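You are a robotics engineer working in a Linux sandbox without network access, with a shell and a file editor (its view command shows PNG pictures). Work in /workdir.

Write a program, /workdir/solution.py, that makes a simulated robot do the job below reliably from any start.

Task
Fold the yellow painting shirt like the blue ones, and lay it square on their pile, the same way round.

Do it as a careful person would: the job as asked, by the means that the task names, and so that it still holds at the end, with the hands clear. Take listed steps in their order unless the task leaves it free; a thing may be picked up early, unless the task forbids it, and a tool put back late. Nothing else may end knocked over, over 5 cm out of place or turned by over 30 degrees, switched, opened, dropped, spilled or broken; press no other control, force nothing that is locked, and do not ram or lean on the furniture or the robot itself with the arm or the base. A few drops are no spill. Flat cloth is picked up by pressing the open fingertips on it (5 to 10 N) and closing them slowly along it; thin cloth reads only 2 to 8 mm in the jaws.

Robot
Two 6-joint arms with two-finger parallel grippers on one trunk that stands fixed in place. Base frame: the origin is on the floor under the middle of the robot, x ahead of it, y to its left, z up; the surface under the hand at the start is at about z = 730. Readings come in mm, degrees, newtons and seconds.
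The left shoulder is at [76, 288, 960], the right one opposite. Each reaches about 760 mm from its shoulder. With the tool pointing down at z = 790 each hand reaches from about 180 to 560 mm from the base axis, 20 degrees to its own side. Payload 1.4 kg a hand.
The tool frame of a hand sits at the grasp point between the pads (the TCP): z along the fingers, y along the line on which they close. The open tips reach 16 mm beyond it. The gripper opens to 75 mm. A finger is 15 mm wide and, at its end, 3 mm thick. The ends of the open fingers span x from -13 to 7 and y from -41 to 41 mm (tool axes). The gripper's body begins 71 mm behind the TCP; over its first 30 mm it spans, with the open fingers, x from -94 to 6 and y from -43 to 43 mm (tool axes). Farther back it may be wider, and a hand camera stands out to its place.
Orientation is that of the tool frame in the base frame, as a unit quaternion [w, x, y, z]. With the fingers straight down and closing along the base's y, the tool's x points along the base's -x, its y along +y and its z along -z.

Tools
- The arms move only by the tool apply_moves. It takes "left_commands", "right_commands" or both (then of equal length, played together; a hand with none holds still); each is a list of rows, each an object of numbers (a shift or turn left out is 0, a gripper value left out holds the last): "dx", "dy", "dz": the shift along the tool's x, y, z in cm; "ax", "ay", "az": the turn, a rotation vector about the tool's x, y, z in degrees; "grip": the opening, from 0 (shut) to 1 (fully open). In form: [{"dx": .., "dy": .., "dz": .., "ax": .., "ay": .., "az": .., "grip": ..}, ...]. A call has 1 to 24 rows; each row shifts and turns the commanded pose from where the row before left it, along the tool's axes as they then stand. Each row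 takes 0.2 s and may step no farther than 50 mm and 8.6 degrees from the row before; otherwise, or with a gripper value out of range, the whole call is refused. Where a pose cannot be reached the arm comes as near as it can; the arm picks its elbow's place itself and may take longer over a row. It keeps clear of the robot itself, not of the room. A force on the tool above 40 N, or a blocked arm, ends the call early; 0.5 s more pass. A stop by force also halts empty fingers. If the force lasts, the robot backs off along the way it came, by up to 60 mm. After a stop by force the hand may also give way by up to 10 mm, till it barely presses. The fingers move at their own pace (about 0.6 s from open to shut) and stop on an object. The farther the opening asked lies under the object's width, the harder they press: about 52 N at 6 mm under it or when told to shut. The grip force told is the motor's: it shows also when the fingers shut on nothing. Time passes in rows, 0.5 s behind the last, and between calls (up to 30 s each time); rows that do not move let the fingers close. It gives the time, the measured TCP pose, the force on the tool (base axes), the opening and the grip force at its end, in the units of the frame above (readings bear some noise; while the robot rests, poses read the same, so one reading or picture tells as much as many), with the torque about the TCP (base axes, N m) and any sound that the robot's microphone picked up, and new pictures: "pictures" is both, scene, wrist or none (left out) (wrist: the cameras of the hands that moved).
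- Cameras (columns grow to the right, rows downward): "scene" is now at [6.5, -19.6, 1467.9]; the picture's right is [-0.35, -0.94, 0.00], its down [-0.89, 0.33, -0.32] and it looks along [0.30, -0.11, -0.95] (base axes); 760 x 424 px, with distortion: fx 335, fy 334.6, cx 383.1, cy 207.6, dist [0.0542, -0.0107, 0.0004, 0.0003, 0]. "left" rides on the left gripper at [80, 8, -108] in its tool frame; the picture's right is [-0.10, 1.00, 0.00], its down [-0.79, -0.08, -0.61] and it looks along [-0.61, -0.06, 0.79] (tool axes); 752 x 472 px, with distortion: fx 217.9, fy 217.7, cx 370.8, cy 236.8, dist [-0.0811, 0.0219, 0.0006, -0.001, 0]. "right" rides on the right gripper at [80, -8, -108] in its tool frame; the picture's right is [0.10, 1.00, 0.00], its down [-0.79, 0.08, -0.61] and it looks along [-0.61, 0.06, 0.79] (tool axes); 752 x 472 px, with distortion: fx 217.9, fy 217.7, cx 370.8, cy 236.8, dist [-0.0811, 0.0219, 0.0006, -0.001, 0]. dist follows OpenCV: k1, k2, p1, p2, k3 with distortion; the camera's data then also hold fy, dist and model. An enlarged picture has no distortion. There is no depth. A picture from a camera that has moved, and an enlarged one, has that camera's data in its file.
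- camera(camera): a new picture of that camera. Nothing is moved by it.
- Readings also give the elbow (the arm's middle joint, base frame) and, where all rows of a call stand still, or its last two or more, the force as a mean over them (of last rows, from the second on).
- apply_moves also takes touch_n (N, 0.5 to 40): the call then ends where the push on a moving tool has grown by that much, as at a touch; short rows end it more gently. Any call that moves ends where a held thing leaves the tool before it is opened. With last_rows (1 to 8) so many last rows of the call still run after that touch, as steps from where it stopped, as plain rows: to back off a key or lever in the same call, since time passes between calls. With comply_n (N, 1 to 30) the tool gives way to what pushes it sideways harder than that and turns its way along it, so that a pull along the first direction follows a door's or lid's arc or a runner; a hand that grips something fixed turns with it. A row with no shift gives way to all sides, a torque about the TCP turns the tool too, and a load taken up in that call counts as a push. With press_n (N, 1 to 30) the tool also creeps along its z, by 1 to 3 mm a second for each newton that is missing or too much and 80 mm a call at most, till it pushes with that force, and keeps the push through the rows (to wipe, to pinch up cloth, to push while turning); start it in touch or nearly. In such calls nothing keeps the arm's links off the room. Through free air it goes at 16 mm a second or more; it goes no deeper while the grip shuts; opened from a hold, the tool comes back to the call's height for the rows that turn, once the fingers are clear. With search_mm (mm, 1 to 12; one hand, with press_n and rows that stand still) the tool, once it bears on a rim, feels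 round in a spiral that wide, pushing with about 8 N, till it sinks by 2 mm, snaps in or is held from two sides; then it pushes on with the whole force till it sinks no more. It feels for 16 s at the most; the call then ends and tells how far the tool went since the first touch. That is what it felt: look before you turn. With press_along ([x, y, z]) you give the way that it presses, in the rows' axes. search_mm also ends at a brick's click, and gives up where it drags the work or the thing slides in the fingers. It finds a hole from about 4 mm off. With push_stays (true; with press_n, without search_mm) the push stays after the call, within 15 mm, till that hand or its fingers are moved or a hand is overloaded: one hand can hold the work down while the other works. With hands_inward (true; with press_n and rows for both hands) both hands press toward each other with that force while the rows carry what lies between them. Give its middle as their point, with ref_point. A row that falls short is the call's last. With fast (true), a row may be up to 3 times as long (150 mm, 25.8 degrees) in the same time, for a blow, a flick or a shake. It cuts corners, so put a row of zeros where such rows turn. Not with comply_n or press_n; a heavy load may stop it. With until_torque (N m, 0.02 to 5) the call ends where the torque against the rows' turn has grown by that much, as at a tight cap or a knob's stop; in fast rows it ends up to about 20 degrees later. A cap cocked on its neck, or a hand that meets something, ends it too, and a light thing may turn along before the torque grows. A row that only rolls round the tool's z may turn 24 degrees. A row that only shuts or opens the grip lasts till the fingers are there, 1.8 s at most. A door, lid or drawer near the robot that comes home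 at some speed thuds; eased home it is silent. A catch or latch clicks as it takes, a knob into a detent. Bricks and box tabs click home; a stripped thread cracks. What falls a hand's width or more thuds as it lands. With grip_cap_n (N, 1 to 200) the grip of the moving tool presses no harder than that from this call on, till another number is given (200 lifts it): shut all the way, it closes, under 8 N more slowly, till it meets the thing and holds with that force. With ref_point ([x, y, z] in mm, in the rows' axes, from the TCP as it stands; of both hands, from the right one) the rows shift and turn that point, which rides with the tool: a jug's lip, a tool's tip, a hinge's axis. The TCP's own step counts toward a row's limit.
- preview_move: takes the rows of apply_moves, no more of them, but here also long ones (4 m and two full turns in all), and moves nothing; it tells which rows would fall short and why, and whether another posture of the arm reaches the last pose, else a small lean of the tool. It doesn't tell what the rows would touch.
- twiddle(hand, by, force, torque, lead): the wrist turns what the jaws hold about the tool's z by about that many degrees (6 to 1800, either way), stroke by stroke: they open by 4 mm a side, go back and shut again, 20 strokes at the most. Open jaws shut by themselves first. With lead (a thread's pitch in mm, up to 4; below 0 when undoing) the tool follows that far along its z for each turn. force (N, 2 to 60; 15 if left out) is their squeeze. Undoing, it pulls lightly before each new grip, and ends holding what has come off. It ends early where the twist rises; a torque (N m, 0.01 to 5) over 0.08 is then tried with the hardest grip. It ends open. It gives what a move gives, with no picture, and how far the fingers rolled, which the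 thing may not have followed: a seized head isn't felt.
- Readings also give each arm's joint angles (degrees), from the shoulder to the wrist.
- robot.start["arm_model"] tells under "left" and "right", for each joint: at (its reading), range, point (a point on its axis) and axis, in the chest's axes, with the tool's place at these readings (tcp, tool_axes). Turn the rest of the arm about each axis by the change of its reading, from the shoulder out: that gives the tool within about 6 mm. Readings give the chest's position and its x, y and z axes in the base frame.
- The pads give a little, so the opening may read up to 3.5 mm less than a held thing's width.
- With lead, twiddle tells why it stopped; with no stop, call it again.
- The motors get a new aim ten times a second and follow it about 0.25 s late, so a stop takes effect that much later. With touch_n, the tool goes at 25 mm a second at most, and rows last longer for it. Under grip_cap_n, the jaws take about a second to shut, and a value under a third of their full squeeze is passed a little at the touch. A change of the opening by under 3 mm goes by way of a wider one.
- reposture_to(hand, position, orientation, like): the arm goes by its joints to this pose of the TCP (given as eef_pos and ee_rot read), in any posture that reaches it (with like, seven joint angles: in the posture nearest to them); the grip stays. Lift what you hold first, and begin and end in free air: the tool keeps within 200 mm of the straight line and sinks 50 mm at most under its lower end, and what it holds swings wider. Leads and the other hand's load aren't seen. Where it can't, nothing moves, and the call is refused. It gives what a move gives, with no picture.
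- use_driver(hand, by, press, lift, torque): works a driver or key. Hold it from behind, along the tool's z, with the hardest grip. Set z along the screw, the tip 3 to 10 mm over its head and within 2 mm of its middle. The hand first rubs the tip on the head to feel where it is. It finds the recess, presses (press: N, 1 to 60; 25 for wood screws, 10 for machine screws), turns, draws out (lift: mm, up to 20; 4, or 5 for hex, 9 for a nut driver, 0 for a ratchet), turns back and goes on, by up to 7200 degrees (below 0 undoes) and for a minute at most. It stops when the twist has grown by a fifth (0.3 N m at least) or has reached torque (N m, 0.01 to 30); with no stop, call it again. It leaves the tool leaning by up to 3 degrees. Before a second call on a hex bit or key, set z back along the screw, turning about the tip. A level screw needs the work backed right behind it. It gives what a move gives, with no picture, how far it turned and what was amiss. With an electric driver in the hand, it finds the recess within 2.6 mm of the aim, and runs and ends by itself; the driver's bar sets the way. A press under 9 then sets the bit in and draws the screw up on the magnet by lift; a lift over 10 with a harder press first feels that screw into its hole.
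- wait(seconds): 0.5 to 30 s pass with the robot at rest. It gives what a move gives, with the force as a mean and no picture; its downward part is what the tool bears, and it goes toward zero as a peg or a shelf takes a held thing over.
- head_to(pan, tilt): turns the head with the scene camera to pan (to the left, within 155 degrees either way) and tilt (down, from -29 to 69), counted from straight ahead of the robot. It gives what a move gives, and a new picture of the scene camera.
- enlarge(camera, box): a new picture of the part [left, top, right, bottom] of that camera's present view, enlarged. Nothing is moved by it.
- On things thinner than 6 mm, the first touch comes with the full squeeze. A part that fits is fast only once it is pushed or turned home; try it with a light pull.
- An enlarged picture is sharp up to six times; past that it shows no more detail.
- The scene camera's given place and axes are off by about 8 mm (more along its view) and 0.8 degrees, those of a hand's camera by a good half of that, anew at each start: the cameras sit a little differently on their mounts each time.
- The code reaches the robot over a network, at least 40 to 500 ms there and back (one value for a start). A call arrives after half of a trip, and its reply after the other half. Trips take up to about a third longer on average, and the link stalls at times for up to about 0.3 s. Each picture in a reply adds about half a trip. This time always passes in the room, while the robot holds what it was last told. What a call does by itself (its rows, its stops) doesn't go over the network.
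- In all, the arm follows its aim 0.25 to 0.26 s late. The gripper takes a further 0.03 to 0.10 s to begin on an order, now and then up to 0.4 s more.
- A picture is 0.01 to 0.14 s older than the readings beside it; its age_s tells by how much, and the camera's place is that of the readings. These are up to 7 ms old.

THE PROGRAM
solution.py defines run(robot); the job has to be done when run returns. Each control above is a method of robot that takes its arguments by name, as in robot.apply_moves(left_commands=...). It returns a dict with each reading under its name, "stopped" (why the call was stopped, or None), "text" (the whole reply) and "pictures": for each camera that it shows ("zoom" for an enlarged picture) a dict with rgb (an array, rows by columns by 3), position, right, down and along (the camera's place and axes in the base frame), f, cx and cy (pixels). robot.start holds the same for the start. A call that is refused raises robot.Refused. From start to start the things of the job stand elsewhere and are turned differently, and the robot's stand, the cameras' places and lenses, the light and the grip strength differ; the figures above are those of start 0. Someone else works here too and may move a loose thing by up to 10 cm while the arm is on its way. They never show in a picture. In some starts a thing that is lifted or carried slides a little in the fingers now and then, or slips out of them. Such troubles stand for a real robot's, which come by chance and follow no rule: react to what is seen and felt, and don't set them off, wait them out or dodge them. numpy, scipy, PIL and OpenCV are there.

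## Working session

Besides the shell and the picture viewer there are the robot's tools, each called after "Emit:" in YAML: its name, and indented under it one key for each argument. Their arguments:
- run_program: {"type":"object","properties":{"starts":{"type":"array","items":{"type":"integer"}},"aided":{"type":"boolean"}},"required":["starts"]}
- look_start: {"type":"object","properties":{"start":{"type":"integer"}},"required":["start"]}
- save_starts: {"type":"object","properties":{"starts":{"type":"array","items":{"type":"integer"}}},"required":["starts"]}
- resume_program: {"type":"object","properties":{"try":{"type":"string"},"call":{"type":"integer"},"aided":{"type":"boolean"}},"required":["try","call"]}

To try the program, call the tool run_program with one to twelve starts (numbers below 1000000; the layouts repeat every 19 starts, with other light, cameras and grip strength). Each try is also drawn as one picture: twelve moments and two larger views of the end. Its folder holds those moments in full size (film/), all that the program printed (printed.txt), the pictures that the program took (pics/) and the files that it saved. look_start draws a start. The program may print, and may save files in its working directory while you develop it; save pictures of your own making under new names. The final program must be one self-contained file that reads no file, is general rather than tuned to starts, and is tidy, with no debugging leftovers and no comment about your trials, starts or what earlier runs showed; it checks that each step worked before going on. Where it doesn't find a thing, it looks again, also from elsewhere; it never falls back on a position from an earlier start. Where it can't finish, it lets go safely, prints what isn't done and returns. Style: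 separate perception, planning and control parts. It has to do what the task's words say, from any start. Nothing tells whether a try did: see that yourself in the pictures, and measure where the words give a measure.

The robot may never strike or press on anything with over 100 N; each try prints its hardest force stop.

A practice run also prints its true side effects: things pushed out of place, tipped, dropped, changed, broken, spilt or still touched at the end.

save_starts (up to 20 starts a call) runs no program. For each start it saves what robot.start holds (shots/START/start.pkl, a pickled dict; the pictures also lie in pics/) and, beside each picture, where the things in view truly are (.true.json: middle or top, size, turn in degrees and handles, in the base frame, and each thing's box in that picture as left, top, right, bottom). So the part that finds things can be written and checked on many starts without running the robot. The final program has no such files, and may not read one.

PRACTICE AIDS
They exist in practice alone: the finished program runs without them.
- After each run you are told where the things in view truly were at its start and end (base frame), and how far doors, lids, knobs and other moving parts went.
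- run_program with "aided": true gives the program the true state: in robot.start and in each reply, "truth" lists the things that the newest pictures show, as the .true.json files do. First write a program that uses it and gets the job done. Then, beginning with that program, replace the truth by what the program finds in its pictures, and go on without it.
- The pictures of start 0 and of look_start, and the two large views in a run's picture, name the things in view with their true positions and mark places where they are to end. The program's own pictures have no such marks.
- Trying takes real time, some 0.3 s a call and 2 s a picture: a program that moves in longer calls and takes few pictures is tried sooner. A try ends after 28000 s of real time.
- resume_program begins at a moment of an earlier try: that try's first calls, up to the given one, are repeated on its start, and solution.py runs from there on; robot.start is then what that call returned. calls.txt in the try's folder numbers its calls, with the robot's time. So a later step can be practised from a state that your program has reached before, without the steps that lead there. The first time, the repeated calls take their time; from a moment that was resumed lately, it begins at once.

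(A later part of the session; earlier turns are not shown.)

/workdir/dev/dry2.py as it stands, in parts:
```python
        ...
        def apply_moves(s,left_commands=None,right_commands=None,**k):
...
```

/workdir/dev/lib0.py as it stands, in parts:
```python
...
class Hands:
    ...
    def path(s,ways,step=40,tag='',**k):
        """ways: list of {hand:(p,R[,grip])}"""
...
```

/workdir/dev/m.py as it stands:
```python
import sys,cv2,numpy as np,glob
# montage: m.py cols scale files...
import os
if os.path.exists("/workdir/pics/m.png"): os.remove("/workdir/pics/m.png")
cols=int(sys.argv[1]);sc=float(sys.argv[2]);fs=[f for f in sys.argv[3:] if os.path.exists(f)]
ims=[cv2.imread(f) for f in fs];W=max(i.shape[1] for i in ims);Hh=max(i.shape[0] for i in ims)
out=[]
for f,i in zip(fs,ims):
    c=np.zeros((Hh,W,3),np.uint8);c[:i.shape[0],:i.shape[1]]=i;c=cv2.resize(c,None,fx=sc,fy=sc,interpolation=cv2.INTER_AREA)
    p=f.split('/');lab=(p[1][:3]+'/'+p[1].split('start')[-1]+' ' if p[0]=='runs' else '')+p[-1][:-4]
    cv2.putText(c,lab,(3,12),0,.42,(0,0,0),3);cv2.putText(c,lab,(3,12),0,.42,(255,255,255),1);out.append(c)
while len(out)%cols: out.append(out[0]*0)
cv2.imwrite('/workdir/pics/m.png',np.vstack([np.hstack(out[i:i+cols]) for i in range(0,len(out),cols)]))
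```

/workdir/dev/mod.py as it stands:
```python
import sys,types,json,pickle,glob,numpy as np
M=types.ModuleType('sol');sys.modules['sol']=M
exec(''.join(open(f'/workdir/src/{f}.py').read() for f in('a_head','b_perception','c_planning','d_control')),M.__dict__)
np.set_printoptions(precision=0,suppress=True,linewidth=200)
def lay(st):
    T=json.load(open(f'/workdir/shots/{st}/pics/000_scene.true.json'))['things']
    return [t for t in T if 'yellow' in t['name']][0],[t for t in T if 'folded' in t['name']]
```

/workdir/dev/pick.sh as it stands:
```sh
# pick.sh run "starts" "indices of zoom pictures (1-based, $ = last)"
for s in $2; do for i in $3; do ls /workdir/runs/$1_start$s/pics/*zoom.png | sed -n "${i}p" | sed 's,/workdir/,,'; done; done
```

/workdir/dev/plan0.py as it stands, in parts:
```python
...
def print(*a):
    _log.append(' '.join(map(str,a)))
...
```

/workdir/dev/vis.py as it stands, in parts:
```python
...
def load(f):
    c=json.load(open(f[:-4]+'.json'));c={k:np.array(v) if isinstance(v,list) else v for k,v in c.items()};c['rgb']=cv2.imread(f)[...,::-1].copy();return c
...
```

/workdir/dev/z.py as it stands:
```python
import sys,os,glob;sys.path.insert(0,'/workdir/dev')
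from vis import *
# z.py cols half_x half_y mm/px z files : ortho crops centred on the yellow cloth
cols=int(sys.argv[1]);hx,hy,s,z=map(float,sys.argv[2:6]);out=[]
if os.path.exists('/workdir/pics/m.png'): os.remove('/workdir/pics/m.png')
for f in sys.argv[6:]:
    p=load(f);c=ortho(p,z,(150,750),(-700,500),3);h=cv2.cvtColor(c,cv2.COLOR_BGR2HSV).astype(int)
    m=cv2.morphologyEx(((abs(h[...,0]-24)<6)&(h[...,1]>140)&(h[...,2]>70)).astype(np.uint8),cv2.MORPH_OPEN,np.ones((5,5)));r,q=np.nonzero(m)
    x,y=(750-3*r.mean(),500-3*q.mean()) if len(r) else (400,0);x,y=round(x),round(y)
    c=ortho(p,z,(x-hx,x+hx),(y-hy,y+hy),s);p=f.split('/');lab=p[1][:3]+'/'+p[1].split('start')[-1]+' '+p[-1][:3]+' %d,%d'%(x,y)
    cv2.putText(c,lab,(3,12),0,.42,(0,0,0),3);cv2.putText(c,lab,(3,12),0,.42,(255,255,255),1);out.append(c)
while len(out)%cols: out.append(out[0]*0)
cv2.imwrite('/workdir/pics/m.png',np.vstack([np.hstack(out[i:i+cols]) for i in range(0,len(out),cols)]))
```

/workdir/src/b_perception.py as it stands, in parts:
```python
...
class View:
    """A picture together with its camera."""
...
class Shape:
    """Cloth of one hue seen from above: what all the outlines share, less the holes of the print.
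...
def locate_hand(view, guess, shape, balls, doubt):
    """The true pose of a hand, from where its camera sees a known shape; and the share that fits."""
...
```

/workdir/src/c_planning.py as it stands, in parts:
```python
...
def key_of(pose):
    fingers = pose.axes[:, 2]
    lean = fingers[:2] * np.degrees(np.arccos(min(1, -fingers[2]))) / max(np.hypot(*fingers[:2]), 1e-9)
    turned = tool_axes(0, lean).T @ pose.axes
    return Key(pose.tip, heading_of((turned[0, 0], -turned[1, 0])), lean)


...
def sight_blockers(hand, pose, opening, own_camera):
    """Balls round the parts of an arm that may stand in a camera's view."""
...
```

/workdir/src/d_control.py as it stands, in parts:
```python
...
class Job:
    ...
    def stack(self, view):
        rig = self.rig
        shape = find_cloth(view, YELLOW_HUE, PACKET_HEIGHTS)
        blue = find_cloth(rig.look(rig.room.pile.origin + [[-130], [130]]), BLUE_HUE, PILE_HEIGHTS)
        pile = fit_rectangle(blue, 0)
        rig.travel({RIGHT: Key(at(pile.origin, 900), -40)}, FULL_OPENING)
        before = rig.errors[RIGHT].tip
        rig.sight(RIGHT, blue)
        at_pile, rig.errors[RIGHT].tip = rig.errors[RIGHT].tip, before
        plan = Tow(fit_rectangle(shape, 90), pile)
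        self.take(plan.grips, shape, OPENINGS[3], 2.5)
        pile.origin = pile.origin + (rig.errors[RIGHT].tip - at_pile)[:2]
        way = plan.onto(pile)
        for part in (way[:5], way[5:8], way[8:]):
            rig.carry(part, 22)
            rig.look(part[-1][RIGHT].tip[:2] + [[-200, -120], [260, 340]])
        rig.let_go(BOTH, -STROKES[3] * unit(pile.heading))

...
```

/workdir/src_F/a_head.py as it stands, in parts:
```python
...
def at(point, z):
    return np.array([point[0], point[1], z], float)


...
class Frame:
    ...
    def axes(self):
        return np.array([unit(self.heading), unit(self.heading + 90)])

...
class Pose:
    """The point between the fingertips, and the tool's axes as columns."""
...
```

```bash
cd /workdir; sed -i 's/Tow(fit_rectangle(shape, 90), pile)/Tow(fit_rectangle(shape, 90), rig.room)/' src/d_control.py; head -16 runs/018_start26/log.txt | cut -c1-190; for s in 19 22 24 32 35; do echo == $s; grep "  >" runs/018_start$s/log.txt | cut -c1-170;  sed -n '/fit_rectangle Y/,/Traceback/p' runs/018_start$s/log.txt | grep -v "press/\|STATE\|park\|rectangle B\|Traceb" | cut -c1-150 | awk '!/shut/||(n++%2)'; done; python3 dev/z.py 5 150 240 1.3 740 $(for i in 6 8; do sh dev/pick.sh 018 "19 22 24 32 35" $i; done)
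```

```text
layout 7 {}
2 7s travel/park | l [269. 360. 980.] F[ 1. -0.  0.] w75.0 | r [ 157. -534.  980.] F[ 4. -2.  2.] w75.0
     fit_rectangle B [ 354.3 -377.7] h0.3 210x175
     fit_cut [200.1  71.3] h3.3 s0.992 q1.00
     fit_cut [197.8  72.4] h3.3 s1.000 q1.00
5 15s travel/fold_first_side | l [346. 152. 898.] F[-0.  0.  0.] w75.0 | r [345. -71. 898.] F[-5. -5. -1.] w75.0
     camera_shift [ 4.4  2.  -4.6]
     locate_hand [6.8 6.3 2. ] [-2.9  1.5 -1.4] q1.00
     camera_shift [ 1.3 -1.  -4.8]
     locate_hand [ 1.1 17.8  6. ] [ 4.  -8.2 -0.4] q0.99
8 20s travel/take | l [221. -25. 819.] F[-3.  6.  1.] w38.1 | r [592. -15. 816.] F[ 8.  6. -0.] w38.1
     locate_hand [ 0.3 -0.8  1.5] [ 0.6 -0.7 -0.3] q0.98
     locate_hand [ 0.  -5.6 13. ] [ 0.7 -0.2  1.1] q1.00
11 24s press/_pr | l [225. -23. 746.] F[-1.  1.  4.] w38.1 | r [575. -19. 698.] F[2. 0. 0.] w38.1
12 26s press/_pr | l [224. -24. 749.] F[1. 0. 0.] w38.1 | r [585. -15. 683.] F[2. 1. 0.] w38.1
      > stops so far: 1
== 19
     fit_rectangle Y [497.1  33. ] h-93.5 426x166
39 91s travel/take | l [ 431. -160.  824.] F[-6.  5.  2.] w37.9 | r [ 554. -181.  820.] F[-14.  -3.  -1.] w38.4
     locate_hand [0.  1.9 0. ] [ 0.2  0.  -1.4] q0.99
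     locate_hand [ 2.7 -1.2  0. ] [-0.   0.  -0.7] q0.82
     locate_hand [5.8 4.8 0. ] [ 0. -0. -0.] q1.00
     locate_hand [-0.2  1.5  0. ] [ 0.   0.  -1.9] q0.99
47 100s shut/pinch | l [ 434. -165.  760.] F[-4.  8.  1.] w0.0 | r [ 550. -177.  757.] F[-4. -0.  0.] w3.6
     locate_hand [ 5.   9.7 -0. ] [ 0.  -0.  -0.3] q1.00
52 105s shut/pinch | l [ 436. -163.  760.] F[-0.  2. -1.] w0.0
     locate_hand [ 5.7  9.1 -0. ] [ 0.  -0.  -0.2] q1.00
57 111s shut/pinch | l [ 436. -164.  760.] F[-3.  5.  1.] w2.5
58 117s carry/fold_across | l [447.  42. 776.] F[-0. -2. -1.] w2.4 | r [559.  22. 774.] F[1. 0. 2.] w3.6
59 119s let_go/fold_across | l [446.  74. 769.] F[ 1. -1. -2.] w28.3 | r [566.  52. 775.] F[-5. -4.  1.] w27.6
60 122s let_go/fold_across | l [424. 103. 855.] F[ 1.  0. -6.] w28.3 | r [538.  43. 863.] F[-1. -1. -1.] w27.6
65 131s travel/stack | r [ 300. -484.  920.] F[ 2. -2.  2.] w74.2
     locate_hand [  4.7 -11.6   0.2] [-0.  -0.  -0.1] q1.00
     fit_rectangle Y [499.3  26. ] h93.9 207x173
== 22
     fit_rectangle Y [508.6  33.1] h-97.8 413x164
39 89s travel/take | l [ 401. -137.  821.] F[-1.  3.  3.] w37.4 | r [ 518. -156.  821.] F[-10.  -2.   0.] w37.7
     locate_hand [-7.   1.4 -0.1] [ 0.1  0.1 -1.1] q1.00
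     locate_hand [-4.8  2.8  0.1] [ 0.   0.  -0.8] q1.00
     locate_hand [-1.5 -7.1 -0. ] [ 0.1 -0.  -1.3] q1.00
     locate_hand [4.3 0.4 0. ] [ 0.   0.1 -1.8] q0.97
47 98s shut/pinch | l [ 411. -139.  755.] F[-1.  2. -0.] w2.7 | r [ 520. -155.  756.] F[ 8.  3. -4.] w3.1
48 103s carry/fold_across | l [446.  74. 775.] F[-4.  0.  2.] w2.7 | r [546.  52. 772.] F[-3. -2.  0.] w3.1
49 105s let_go/fold_across | l [444. 106. 769.] F[ 1. -1. -0.] w27.5 | r [554.  83. 774.] F[-3. -2.  1.] w28.2
50 107s let_go/fold_across | l [427. 140. 851.] F[-3. -2. -2.] w27.5 | r [528.  71. 858.] F[ 6.  4. -1.] w28.2
55 116s travel/stack | r [ 346. -477.  919.] F[ 1. -1.  2.] w74.8
     locate_hand [1.7 3.7 0.1] [-0.   0.   0.2] q0.93
     fit_rectangle Y [514.7  22.3] h81.0 196x172
== 24
     fit_rectangle Y [500.2  31. ] h-94.4 422x166
39 93s travel/take | l [ 409. -161.  816.] F[ 1. -2.  3.] w37.6 | r [ 528. -167.  834.] F[-11.  -4.  -1.] w38.2
     locate_hand [-6.4 -3.1  0.1] [ 0.2 -0.1 -1. ] q0.98
     locate_hand [-10.   16.    0.1] [0.1 0.  0.6] q0.78
     locate_hand [ 2. -8.  0.] [ 0.1 -0.  -1.1] q1.00
     locate_hand [-6.5  7.8  0. ] [0.  0.  0.1] q0.75
47 101s shut/pinch | l [ 420. -158.  756.] F[-1.  2. -1.] w3.1 | r [ 534. -179.  767.] F[ 5.  2. -3.] w3.4
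48 107s carry/fold_across | l [439.  52. 776.] F[ 3. -1.  3.] w3.1 | r [547.  23. 787.] F[-9. -8.  2.] w3.4
49 109s let_go/fold_across | l [434.  84. 769.] F[ 4. -3. -4.] w28.1 | r [552.  57. 787.] F[-2. -2.  1.] w28.3
50 111s let_go/fold_across | l [407. 106. 858.] F[ 0. -1. -3.] w28.1 | r [528.  47. 873.] F[ 0. -1. -2.] w28.3
55 122s travel/stack | r [ 395. -380.  930.] F[-8.  2. -2.] w75.0
     locate_hand [2.9 4.6 0.1] [-0.   0.   0.5] q0.86
     fit_rectangle Y [518.8  14.1] h88.8 211x171
== 32
     fit_rectangle Y [499.5  40.4] h-96.8 422x168
39 86s travel/take | l [ 405. -148.  818.] F[ 2. -1.  2.] w37.8 | r [ 526. -166.  824.] F[-9. -3. -1.] w38.4
     locate_hand [-2.6  3.   0. ] [ 0.2 -0.  -1.7] q0.99
     locate_hand [-5.   4.4  0.1] [0.2 0.1 0.2] q0.85
     locate_hand [-1.9 -3.6 -0. ] [ 0.1 -0.  -1.4] q1.00
     locate_hand [-3.2  6.2  0. ] [ 0.   0.  -0.2] q0.70
47 93s shut/pinch | l [ 413. -148.  758.] F[ 4. -8. -3.] w0.0 | r [ 526. -164.  758.] F[-10.  -3.  -1.] w2.9
     locate_hand [-4.7 -1.  -0. ] [ 0.1 -0.  -1.5] q1.00
52 99s shut/pinch | l [ 413. -147.  760.] F[ 5. -8. -3.] w2.7
53 105s carry/fold_across | l [439.  54. 776.] F[-2. -0.  4.] w2.5 | r [551.  32. 778.] F[-12. -11.   2.] w2.9
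54 106s let_go/fold_across | l [438.  86. 768.] F[ 1. -1. -2.] w27.5 | r [555.  60. 773.] F[13. 10. -3.] w27.9
55 109s let_go/fold_across | l [420. 120. 851.] F[ 0. -1. -2.] w27.5 | r [525.  53. 864.] F[ 9.  7. -1.] w27.9
60 118s travel/stack | r [ 299. -332.  919.] F[ 1. -2.  2.] w75.0
     locate_hand [3.2 1.8 0.2] [-0.   0.   0.7] q0.92
     fit_rectangle Y [510.3  17.1] h86.4 212x174
== 35
     fit_rectangle Y [501.6  33.3] h-95.9 424x168
39 91s travel/take | l [ 408. -130.  820.] F[ 0. -2.  3.] w38.3 | r [ 522. -148.  820.] F[-9. -3.  0.] w38.3
     locate_hand [-3.8  4.7  0.1] [ 0.3 -0.1 -1.8] q1.00
     locate_hand [-8.6  6.1  0.2] [ 0.2  0.  -0.3] q0.98
     locate_hand [ 0.5 -6.4  0. ] [ 0.  -0.  -0.8] q1.00
     locate_hand [-3.   4.4  0. ] [ 0.   0.  -1.4] q0.64
47 100s shut/pinch | l [ 415. -137.  759.] F[ 7. -9. -4.] w2.4 | r [ 526. -151.  756.] F[ 6.  1. -3.] w3.8
48 105s carry/fold_across | l [440.  76. 774.] F[ 0. -0.  3.] w2.4 | r [546.  51. 777.] F[-7. -8.  2.] w3.8
49 107s let_go/fold_across | l [440. 106. 769.] F[ 2. -1. -1.] w28.4 | r [551.  83. 776.] F[-8. -8.  1.] w27.8
50 110s let_go/fold_across | l [421. 137. 852.] F[-0. -0. -3.] w28.4 | r [524.  70. 861.] F[ 3.  2. -3.] w27.8
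55 120s travel/stack | r [ 392. -382.  918.] F[-4.  1. -1.] w75.1
     locate_hand [-2.8  1.4  0.2] [-0.   0.   0.9] q0.97
     fit_rectangle Y [506.1  22.6] h87.2 219x171
```

View /workdir/pics/m.png

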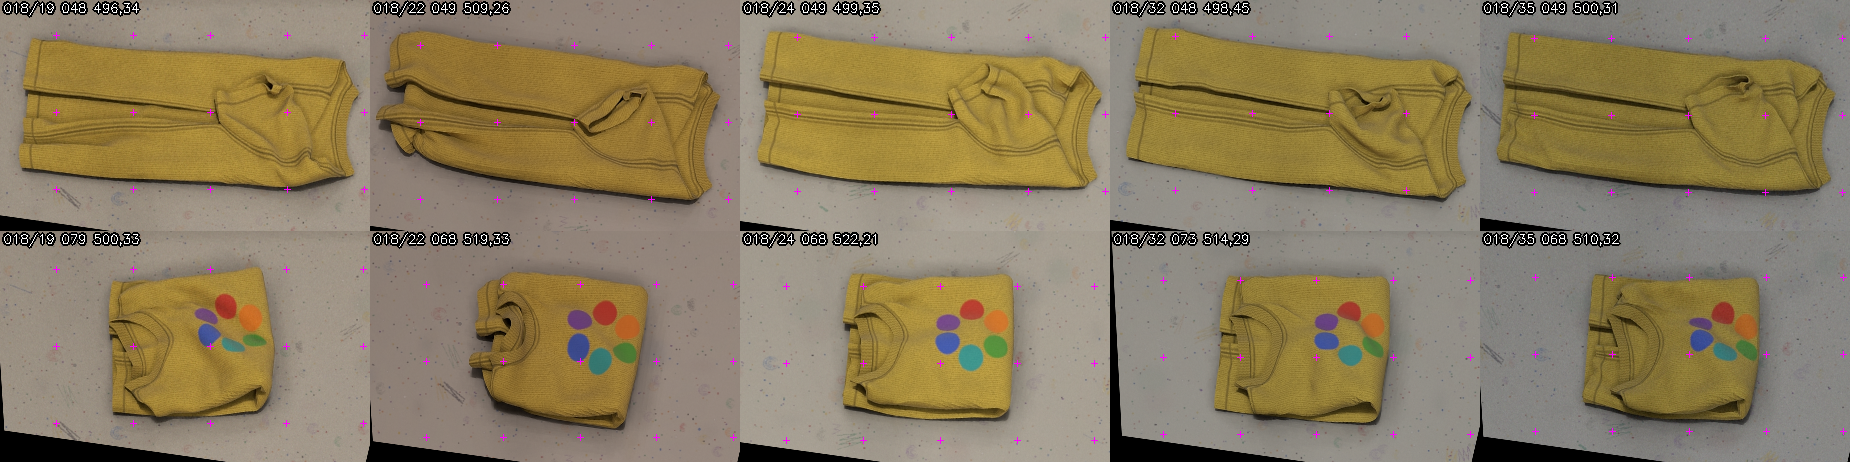

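View /workdir/runs/018_start26/film.png

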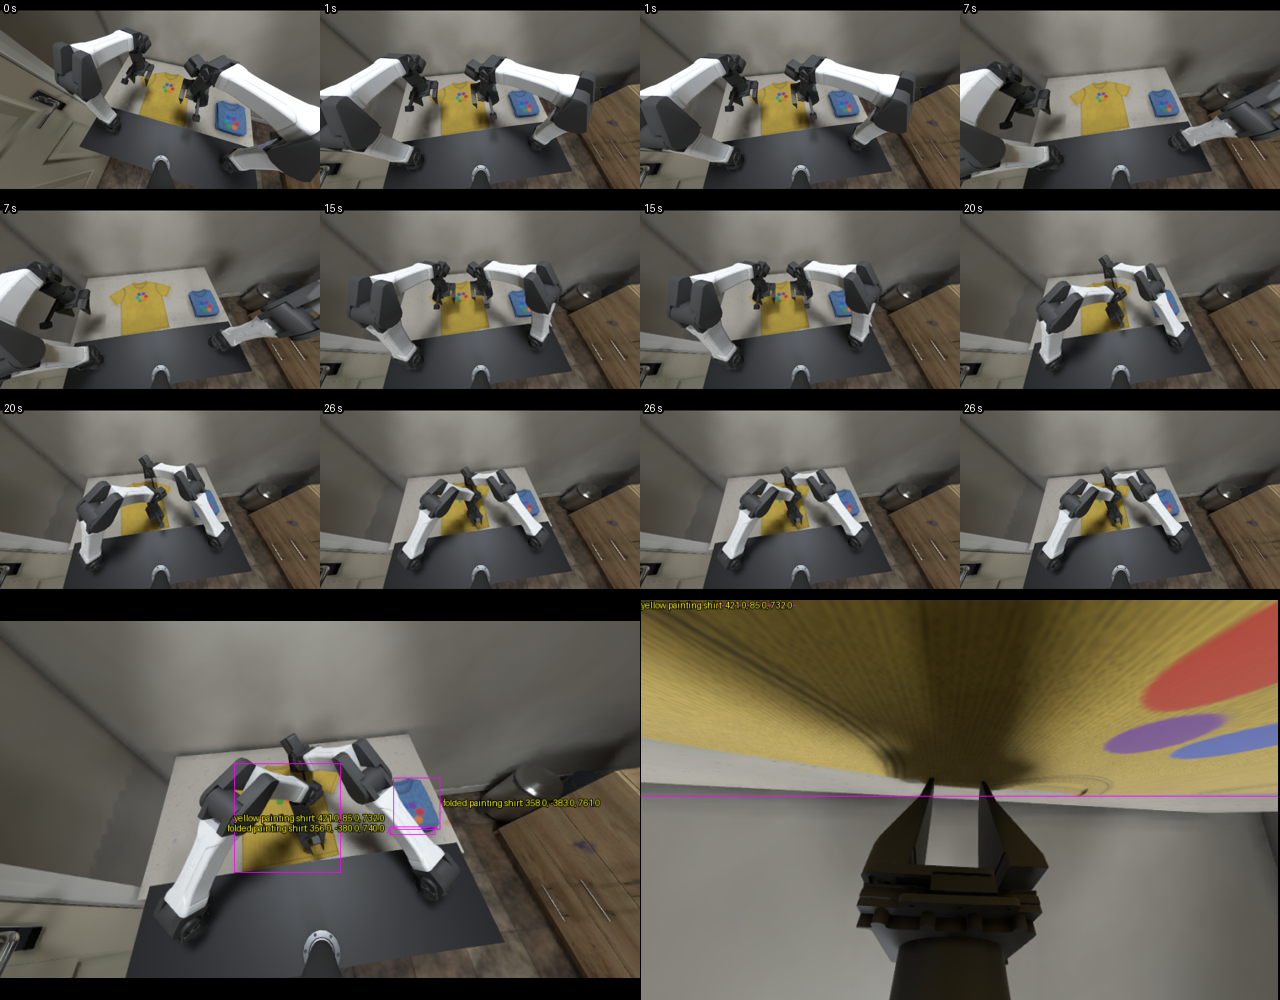

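```bash
cd /workdir && sed -n '14,20p' runs/018_start26/log.txt | cut -c1-250; cat runs/018_start26/calls.txt | tail -4; for s in 19 22 24 32 35; do grep -m2 press/ runs/018_start$s/log.txt; done; sed -n '/fit_cut.*h-9/,/fit_rectangle Y/p' runs/018_start22/log.txt | cut -c1-150
```

```text
11 24s press/_pr | l [225. -23. 746.] F[-1.  1.  4.] w38.1 | r [575. -19. 698.] F[2. 0. 0.] w38.1
12 26s press/_pr | l [224. -24. 749.] F[1. 0. 0.] w38.1 | r [585. -15. 683.] F[2. 1. 0.] w38.1
      > stops so far: 1
      > stopped in row 5 (right hand): the arm was blocked; the commanded pose is now the measured one
Traceback (most recent call last):
  File "solution.py", line 1057, in run
    try: _run(spy)
9 20.0 s camera
10 20.5 s camera
11 23.7 s apply_moves
12 26.1 s apply_moves
11 21s press/_pr | l [ 212. -193.  753.] F[-7. 10.  6.] w37.9 | r [ 568. -170.  748.] F[-13.  -3.   6.] w37.9
12 22s press/_pr | l [ 212. -193.  752.] F[-5.  6.  7.] w37.9 | r [ 567. -169.  747.] F[-3. -1.  7.] w37.9
11 21s press/_pr | l [287. -80. 752.] F[-3.  4.  4.] w38.1 | r [641. -80. 751.] F[-4. -1.  5.] w38.1
12 22s press/_pr | l [287. -79. 752.] F[-3.  3.  6.] w38.1 | r [641. -80. 750.] F[6. 3. 6.] w38.1
11 22s press/_pr | l [294.  -2. 753.] F[-1.  0.  5.] w38.0 | r [634.  34. 756.] F[2. 1. 5.] w38.0
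12 24s press/_pr | l [293.  -3. 752.] F[-0.  0.  7.] w38.0 | r [633.  34. 756.] F[ 1. -0.  6.] w38.0
11 21s press/_pr | l [206.  80. 754.] F[ 5. -2.  3.] w38.0 | r [567.  76. 751.] F[-0.  2.  3.] w38.0
12 22s press/_pr | l [206.  80. 754.] F[ 1. -0.  3.] w38.0 | r [567.  76. 751.] F[4. 3. 5.] w38.0
11 22s press/_pr | l [284. -10. 751.] F[-1.  0.  5.] w38.1 | r [636. -64. 752.] F[-14.  -5.   6.] w38.1
12 23s press/_pr | l [285. -10. 751.] F[ 2. -2.  6.] w38.1 | r [636. -65. 751.] F[1. 0. 6.] w38.1
     fit_cut [553.5 237.7] h-99.6 s0.956 q0.77
24 59s travel/take | l [420. 256. 822.] F[-6.  2.  1.] w30.3 | r [274. -28. 818.] F[-5. -6.  0.] w29.9
     locate_hand [0.4 2.1 0.4] [-0.2  0.2  1.1] q0.69
     locate_hand [ 6.8 -1.9 -0.1] [-0.4  1.1  0.1] q0.98
27 62s press/_pr | l [419. 254. 748.] F[-5.  2.  4.] w30.3 | r [269. -21. 749.] F[-2. -0.  5.] w29.9
28 63s press/_pr | l [418. 253. 747.] F[-1.  0.  6.] w30.3 | r [269. -21. 749.] F[-0.  1.  6.] w29.9
     locate_hand [ 0.8 -2.5 -0.5] [-0.3  0.5  0.4] q0.57
     locate_hand [-0.   2.3 -1.1] [ 0.5  0.8 -0.5] q1.00
31 66s shut/pinch | l [420. 254. 748.] F[-1. -1.  6.] w2.7 | r [268. -22. 749.] F[-1. -1.  6.] w1.7
32 67s shut/pinch | l [418. 253. 759.] F[ 7. -2. -2.] w2.7 | r [268. -23. 758.] F[ 3.  5. -4.] w1.7
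33 72s carry/fold_second_side | l [490. 238. 763.] F[-11.   3.   2.] w2.4 | r [512. -66. 768.] F[ 8.  3. -0.] w1.7
34 74s let_go/fold_second_side | l [527. 232. 763.] F[-8.  0.  0.] w27.5 | r [549. -74. 766.] F[-8. -4.  1.] w27.9
35 76s let_go/fold_second_side | l [532. 234. 861.] F[-1. -0. -3.] w27.5 | r [545. -90. 860.] F[-3. -0. -3.] w27.9
36 83s travel/park | l [256. 368. 982.] F[4. 0. 2.] w27.5 | r [ 148. -519.  984.] F[ 2. -2.  1.] w27.9
     fit_rectangle B [ 355.9 -497.1] h-0.0 213x178
_STATE= [[7.0, -1.0, -12.2], [[[12.7, -7.2, -2.1], [-0.003, 0.005, 0.03], [-1.7, -0.0, -1.4]], [[12.8, -18.1, -1.7], [0.006, -0.018, 0.03], [2.8, -0.3
     fit_rectangle Y [508.6  33.1] h-97.8 413x164
```

```bash
cd /workdir && cat > solution.py <<'EOF'
import numpy as np
from scipy.spatial.transform import Rotation as R
def run(robot):
    def show(r): print([l for l in r['text'].split('\n') if l.startswith(('right','stop')) and 'width' not in l and 'finger' not in l and 'elbow' not in l])
    r=robot.start;show(r);robot.camera(camera='right')
    for i in range(4):
        d=R.from_quat(np.roll(r['right_ee_rot'],-1)).inv().apply([0,0,1.5])
        r=robot.apply_moves(right_commands=[dict(dx=d[0],dy=d[1],dz=d[2])]*2,pictures='wrist');show(r)
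EOF
```

```text
(no output)
```

Emit:
resume_program:
  try: "018_start26"
  call: 11

```text
start 26: the program ran to its end; ended at 29 s after 5 calls; force stops 0; side effects: none; picture: runs/019_start26/film.png
truly, at the start (base frame, mm): yellow painting shirt middle [420.0, 84.0, 732.0], its own corners (two of the hem, then the upper outer ends) [[179.0, 237.0, 732.0], [199.0, -96.0, 732.0], [549.0, -161.0, 733.0], [520.0, 343.0, 733.0]], the middle of its top edge [623.0, 96.0, 732.0], 100% lying open; folded painting shirt middle [358.0, -383.0, 761.0], turned -89.0 degrees; folded painting shirt middle [356.0, -380.0, 740.0], turned -91.0 degrees
truly, at the end (base frame, mm): yellow painting shirt middle [421.0, 82.0, 732.0], its own corners (two of the hem, then the upper outer ends) [[177.0, 227.0, 732.0], [209.0, -103.0, 732.0], [549.0, -161.0, 732.0], [517.0, 342.0, 733.0]], the middle of its top edge [622.0, 96.0, 732.0], 100% lying open; folded painting shirt middle [356.0, -380.0, 740.0], turned -91.0 degrees; folded painting shirt middle [358.0, -383.0, 761.0], turned -89.0 degrees
truly, parts that move: door lever turns from 0 (shut) to 40 (open) degrees: -0 at the start, -0 to -0 on the way, -0 at the end
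['right_eef_pos: [574.9, -18.9, 697.8]', 'right_ee_rot: [0.241, -0.05, 0.968, -0.039]', 'right_contact_force: [2.1, 1.2, 0.8]', 'right_wrist_torque: [0.02, 0.1, 0.07]', 'right_joint angles: [31.8, 85.0, 0.0, 30.1, 41.9, 107.1, 22.4]', "right joints allow a turn about the tool's z of: [90.0, -70.0]"]
['right_eef_pos: [583.4, -13.4, 740.3]', 'right_ee_rot: [0.259, -0.047, 0.964, -0.03]', 'right_contact_force: [2.3, 0.0, 0.5]', 'right_wrist_torque: [-0.03, -0.07, 0.06]', 'right_joint angles: [31.8, 80.6, 0.0, 30.1, 43.9, 107.0, 22.4]', "right joints allow a turn about the tool's z of: [90.0, -130.0]"]
['right_eef_pos: [578.6, -18.1, 750.0]', 'right_ee_rot: [0.247, -0.049, 0.967, -0.042]', 'right_contact_force: [7.8, 4.8, -1.3]', 'right_wrist_torque: [-0.06, 0.13, 0.07]', 'right_joint angles: [31.8, 80.9, 0.0, 26.8, 48.8, 107.5, 22.4]', "right joints allow a turn about the tool's z of: [90.0, -20.0]"]
['right_eef_pos: [577.0, -31.6, 749.6]', 'right_ee_rot: [0.234, -0.05, 0.969, -0.062]', 'right_contact_force: [12.9, 3.6, -15.6]', 'right_wrist_torque: [0.23, -1.14, 0.63]', 'right_joint angles: [31.2, 82.2, 0.0, 24.1, 52.4, 108.8, 21.8]', "right joints allow a turn about the tool's z of: [90.0, -10.0]"]
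['right_eef_pos: [588.0, -41.3, 776.8]', 'right_ee_rot: [0.248, -0.047, 0.965, -0.068]', 'right_contact_force: [-5.2, -8.6, -11.9]', 'right_wrist_torque: [0.44, -1.74, 0.91]', 'right_joint angles: [30.1, 81.8, 0.0, 19.1, 56.3, 109.7, 20.6]', "right joints allow a turn about the tool's z of: [90.0, 0.0]"]
```

```bash
cd /workdir && ls runs/019_start26/pics | grep png; python3 dev/m.py 3 0.8 runs/019_start26/pics/*_right.png $(ls runs/019_start26/film/*.png | tail -1)
```

```text
016_right.png
017_right.png
019_right.png
020_right.png
021_right.png
```

View /workdir/pics/m.png

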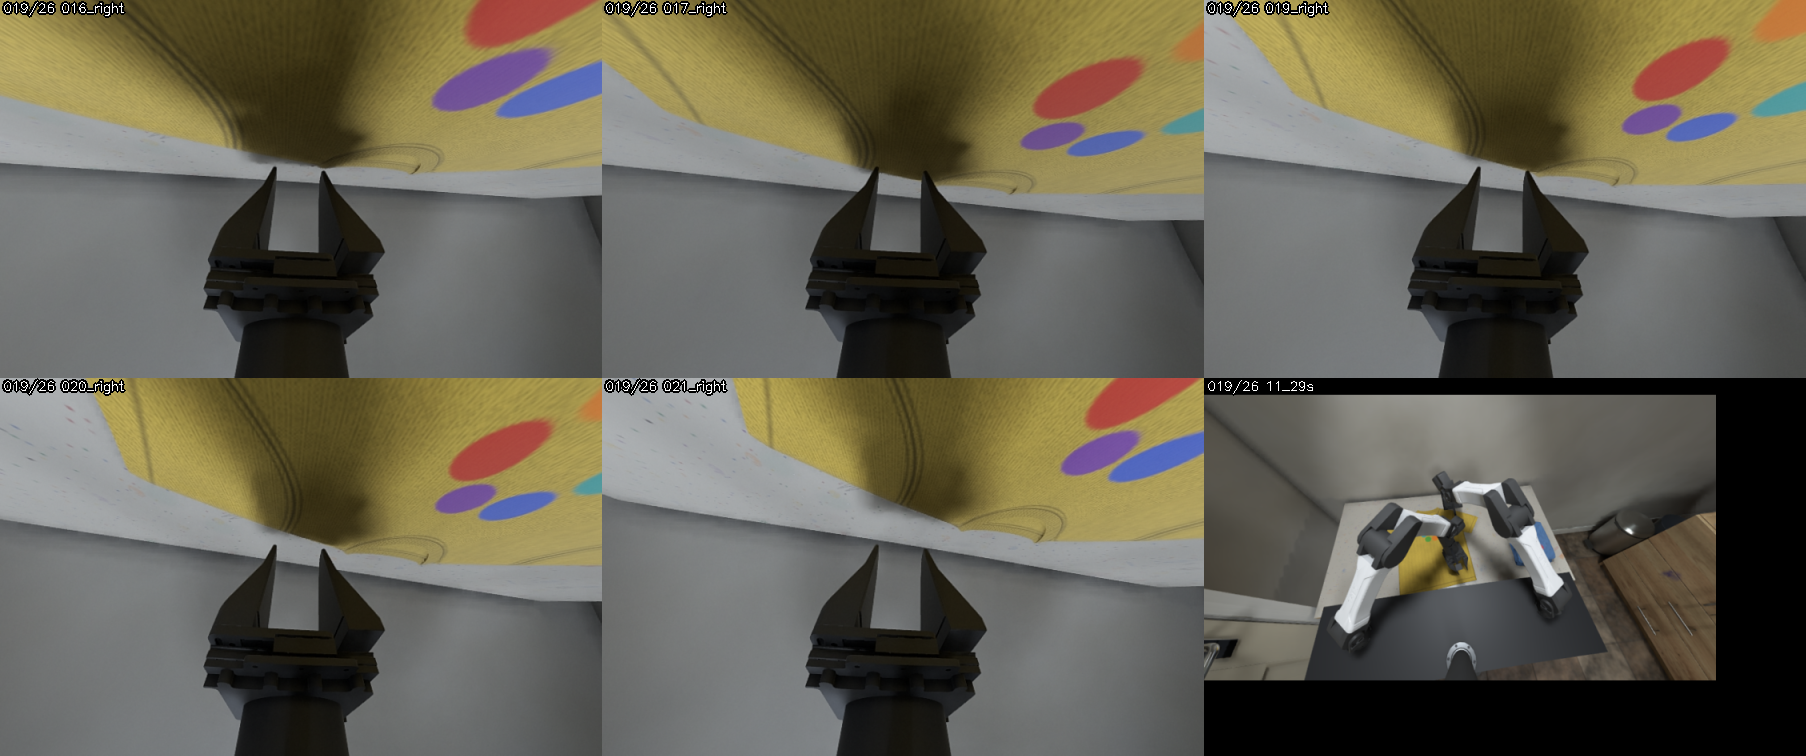

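```bash
cd /workdir && cat > dev/seen.py <<'EOF'
import sys;sys.path.insert(0,'/workdir/dev')
from mod import M
import numpy as np,pickle,cv2
from scipy.spatial.transform import Rotation as R
np.set_printoptions(precision=1,suppress=True,linewidth=200)
def seen(d):
    for s in pickle.load(open(d+'/seen.pkl','rb')):
        v=M.View.__new__(M.View);v.__dict__.update(s['view']);v.rgb=cv2.imdecode(v.rgb,1);s['view']=v;s['guess']=M.Pose(*s['guess']);s['read']=M.Pose(*s['read']);s['shape']=M.Shape(*s['shape']);yield s
EOF
cat > dev/e10.py <<'EOF'
from seen import *
from vis import load
import glob
S=list(seen('runs/018_start26'))
for s in S:
    t,q=M.locate_hand(s['view'],s['guess'],s['shape'],s['balls'],np.array([30,30,40,9,9,9]));print(s['hand'],s['read'].tip,t.tip,M.key_of(s['read']).lean,M.key_of(t).lean,q)
s=S[3];g=s['guess'];cp=g.axes.T@(s['view'].position-g.tip);ca=s['view'].axes@g.axes
for f,p,qq in zip(sorted(glob.glob('runs/019_start26/pics/*_right.png')),([574.9,-18.9,697.8],[583.4,-13.4,740.3],[578.6,-18.1,750],[577,-31.6,749.6],[588,-41.3,776.8]),([0.241,-0.05,0.968,-0.039],[0.259,-0.047,0.964,-0.03],[0.247,-0.049,0.967,-0.042],[0.234,-0.05,0.969,-0.062],[0.248,-0.047,0.965,-0.068])):
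    v=M.View(load(f));ax=R.from_quat(np.roll(qq,-1)).as_matrix();rd=M.Pose(p+ax@M.TIP_IN_TOOL,ax)
    g=M.Pose(M.at(rd.tip,750),R.from_rotvec([4,-8,0],degrees=True).as_matrix()@ax);v.position=g.tip+g.axes@cp;v.axes=ca@g.axes.T
    t,q=M.locate_hand(v,g,s['shape'],M.sight_blockers('right',g,38,True),np.array([30,30,40,9,9,9]));print(rd.tip,t.tip,M.key_of(rd).lean,M.key_of(t).lean,q)
EOF
python3 dev/e10.py; python3 - <<'EOF'
import json,glob
for f in sorted(glob.glob('/workdir/runs/019_start26/pics/*_right.json')): j=json.load(open(f));print(j['position'],j['along'],j.get('age_s'))
EOF
```

```text
left [349.1 151.9 882.3] [355.9 158.2 884.3] [ 0.2 -0.3] [-1.4 -3.2] 1.0
right [348.2 -71.3 881.6] [349.2 -53.5 887.6] [-0.6 -0.3] [7.7 3.6] 0.9945945945945946
left [221.4 -24.5 803.1] [228.3 -18.5 807.2] [-8.5 -2.5] [-10.6  -3.7] 0.9809885931558935
right [604.5 -14.6 804.9] [604.5  -3.2 824.8] [37.   0.4] [45.4  4.2] 1.0
[585.1 -19.4 685.1] [613.3  10.5 753.2] [28.1 -3.1] [43.9  4.5] 1.0
[594.  -13.6 728. ] [581.9  -8.5 747.4] [30.2 -2. ] [39.7  1.5] 1.0
[588.9 -18.7 737.4] [578.5 -13.4 763.3] [28.8 -3.4] [39.3  0.9] 1.0
[587.  -32.8 736.8] [575.2 -29.7 769.7] [27.4 -5.8] [39.5 -1.1] 1.0
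[598.4 -42.7 764.3] [590.2 -29.7 773.7] [29.1 -6.5] [ 37.8 -11. ] 0.46841294298921415
[455.4, -30.8, 756.8] [0.9031, 0.0865, -0.4205] 0.024
[461.9, -26.3, 793.8] [0.9178, 0.0962, -0.3852] 0.023
[458.1, -29.0, 806.8] [0.9078, 0.0843, -0.4108] 0.042
[457.7, -39.2, 809.5] [0.8996, 0.0572, -0.4329] 0.031
[467.1, -47.4, 833.6] [0.9115, 0.0476, -0.4086] 0.044
```

```bash
cd /workdir; ls runs/019_start26/film; python3 - <<'EOF'
import cv2,glob,numpy as np
F=sorted(glob.glob('/workdir/runs/019_start26/film/*.png'));G=sorted(glob.glob('/workdir/runs/018_start26/film/*.png'))
ims=[cv2.resize(cv2.imread(f)[60:320,130:490],None,fx=1.7,fy=1.7,interpolation=cv2.INTER_CUBIC) for f in [G[7],F[0],F[4],F[6],F[8],F[11]]]
cv2.imwrite('/workdir/pics/m.png',np.vstack([np.hstack(ims[:3]),np.hstack(ims[3:])]))
EOF
cat dev/kin.py | head -24; python3 - <<'EOF'
import pickle
s=pickle.load(open('/workdir/shots/7/start.pkl','rb'));print(s['arm_model']['right'])
EOF
```

```text
00_0s.png
01_0s.png
02_7s.png
03_7s.png
04_15s.png
05_15s.png
06_20s.png
07_20s.png
08_25s.png
09_25s.png
10_29s.png
11_29s.png
import numpy as np, pickle
from scipy.spatial.transform import Rotation as Rot
class ArmModel:
    def __init__(s,m,chest):
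        idx=[0,1,3,4,5,6]
        s.at=np.radians(np.array(m['at'])[idx]); s.rng=np.radians(np.array(m['range'])[idx])
        s.pt=np.array(m['point'])[idx]+chest; s.ax=np.array(m['axis'])[idx]; s.ax/=np.linalg.norm(s.ax,axis=1)[:,None]
        s.tcp=np.array(m['tcp'])+chest; s.R=Rot.from_matrix(np.array(m['tool_axes']).T).as_matrix()
    def fk(s,q):
        R=np.eye(3);t=np.zeros(3);P=[];A=[]
        for i in range(6):
            P.append(R@s.pt[i]+t);A.append(R@s.ax[i])
            r=Rot.from_rotvec(s.ax[i]*(q[i]-s.at[i])).as_matrix()
            t=t+R@(s.pt[i]-r@s.pt[i]);R=R@r
        return R@s.tcp+t,R@s.R,np.array(P),np.array(A)
if __name__=='__main__':
    np.set_printoptions(precision=3,suppress=True)
    for st in (0,5):
      s=pickle.load(open(f'/workdir/shots/{st}/start.pkl','rb'))
      for h in ('left','right'):
        m=ArmModel(s['arm_model'][h],np.array(s['chest position']))
        print(h);
        for x in m.fk(np.radians([0,0,90,0,90,0])):print(x)
{'at': [43.79, 16.83, 0.0, 86.87, 76.97, 90.07, 43.51], 'range': [[-148.0, 173.0], [-88.0, 118.0], [0.0, 0.0], [2.0, 175.0], [-88.0, 88.0], [2.0, 178.0], [-118.0, 118.0]], 'point': [[60.0, -300.0, -40.9], [74.4, -286.1, 0.0], [74.4, -286.1, 0.0], [129.6, -233.2, 252.7], [311.7, -58.7, 253.0], [339.6, -32.0, 178.5], [310.8, -59.6, 143.7]], 'axis': [[0.0, 0.0, 1.0], [-0.692, 0.7219, 0.0], [0.0, 0.0, 0.0], [-0.692, 0.7219, 0.0], [-0.692, 0.7219, 0.0], [-0.7218, -0.692, 0.0117], [-0.0076, -0.009, -0.9999]], 'slides': [False, False, False, False, False, False, False], 'tcp': [265.8, -61.0, 13.0], 'tool_axes': [[-1.0, -0.0049, 0.0076], [-0.0049, 0.9999, -0.009], [-0.0076, -0.009, -0.9999]]}
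```

View /workdir/pics/m.png

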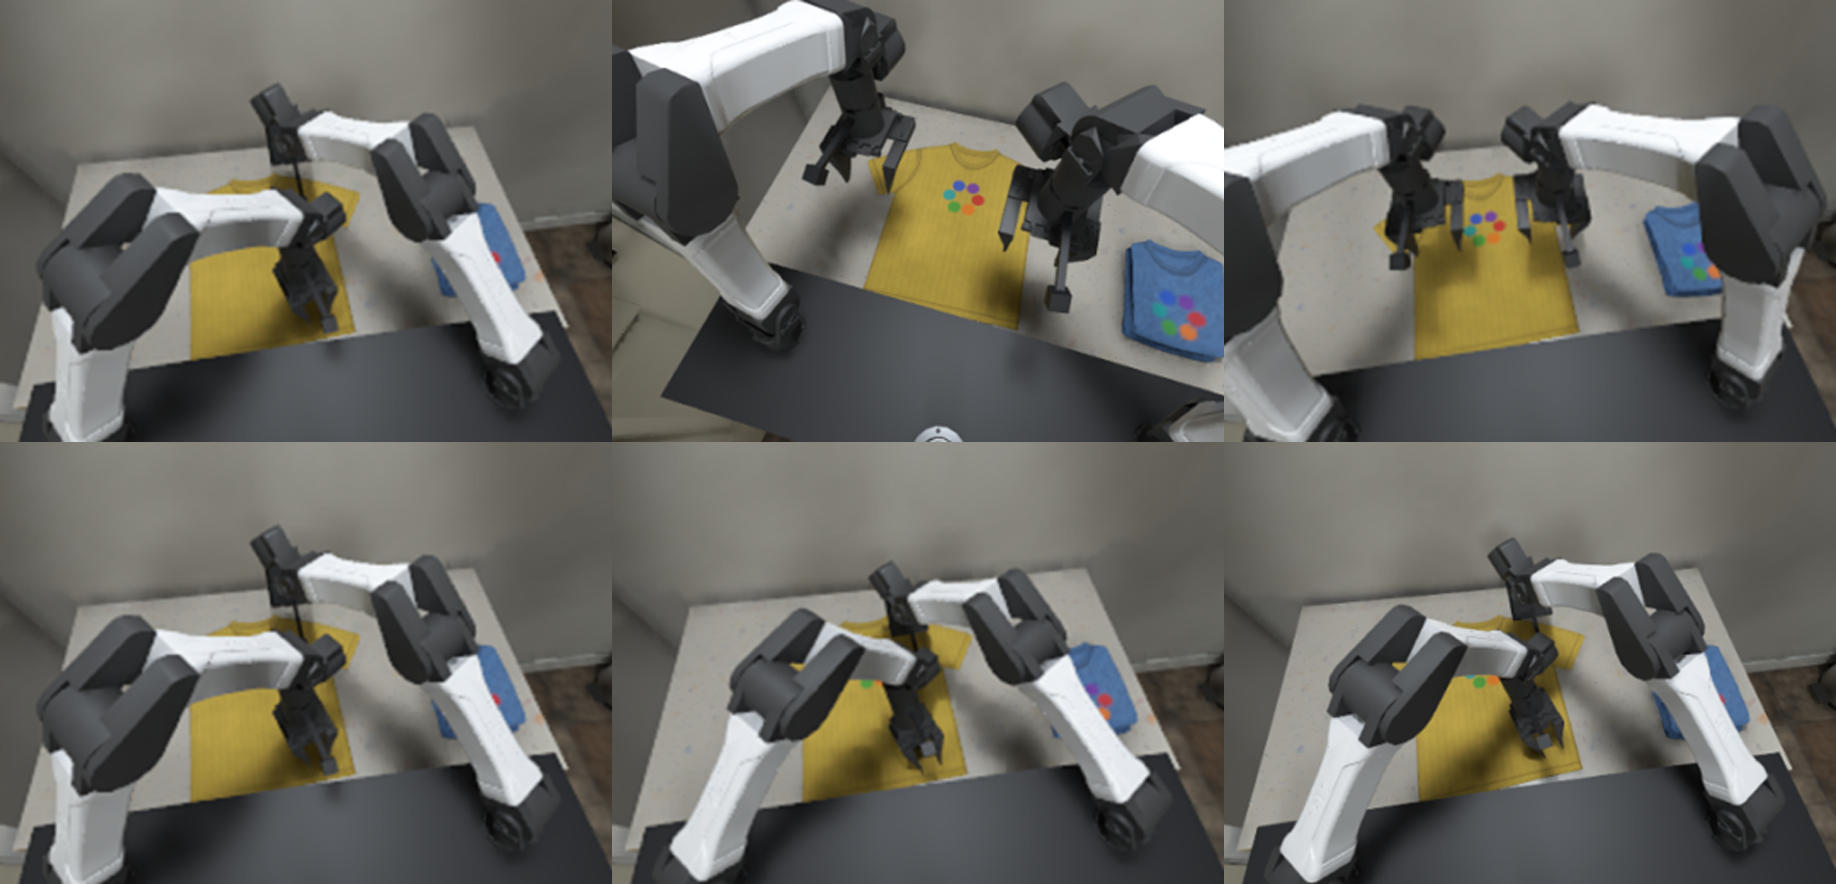

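```bash
cd /workdir && for s in 19 22 24 32 35; do grep "fold_first_side" runs/018_start$s/log.txt | grep carry | cut -c1-150; done; python3 dev/z.py 5 230 270 1.45 733 $(sh dev/pick.sh 018 "19 22 24 32 35" 4)
```

```text
17 35s carry/fold_first_side | l [ 244.  234. 1116.] F[-2. -3. -3.] w3.4 | r [ 215. -129. 1115.] F[0. 1. 0.] w3.1
18 42s carry/fold_first_side | l [606. 190. 769.] F[10. -3. -2.] w3.3 | r [ 572. -164.  764.] F[-14.  -2.   1.] w3.1
17 34s carry/fold_first_side | l [ 227.  267. 1112.] F[-2. -4. -5.] w2.4 | r [ 202. -100. 1114.] F[-0. -1. -3.] w3.1
18 41s carry/fold_first_side | l [589. 224. 766.] F[-12.   2.   1.] w2.0 | r [ 554. -130.  765.] F[-14.  -2.   1.] w3.1
17 35s carry/fold_first_side | l [ 236.  241. 1112.] F[-1. -1. -2.] w2.3 | r [ 200. -114. 1126.] F[2. 1. 3.] w2.7
18 42s carry/fold_first_side | l [597. 198. 765.] F[-14.   3.   2.] w2.3 | r [ 562. -144.  776.] F[ 7.  1. -1.] w2.7
17 33s carry/fold_first_side | l [ 231.  250. 1109.] F[-3. -4. -1.] w2.9 | r [ 200. -121. 1118.] F[2. 3. 1.] w2.1
18 40s carry/fold_first_side | l [599. 206. 764.] F[-15.   3.   1.] w2.7 | r [ 558. -150.  764.] F[-13.  -4.   1.] w2.1
17 34s carry/fold_first_side | l [ 240.  267. 1109.] F[-1. -4. -3.] w4.1 | r [ 210. -102. 1116.] F[ 4. -2.  3.] w2.4
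18 41s carry/fold_first_side | l [600. 220. 763.] F[-14.   3.   2.] w4.1 | r [ 562. -133.  766.] F[-13.  -3.   2.] w2.4
```

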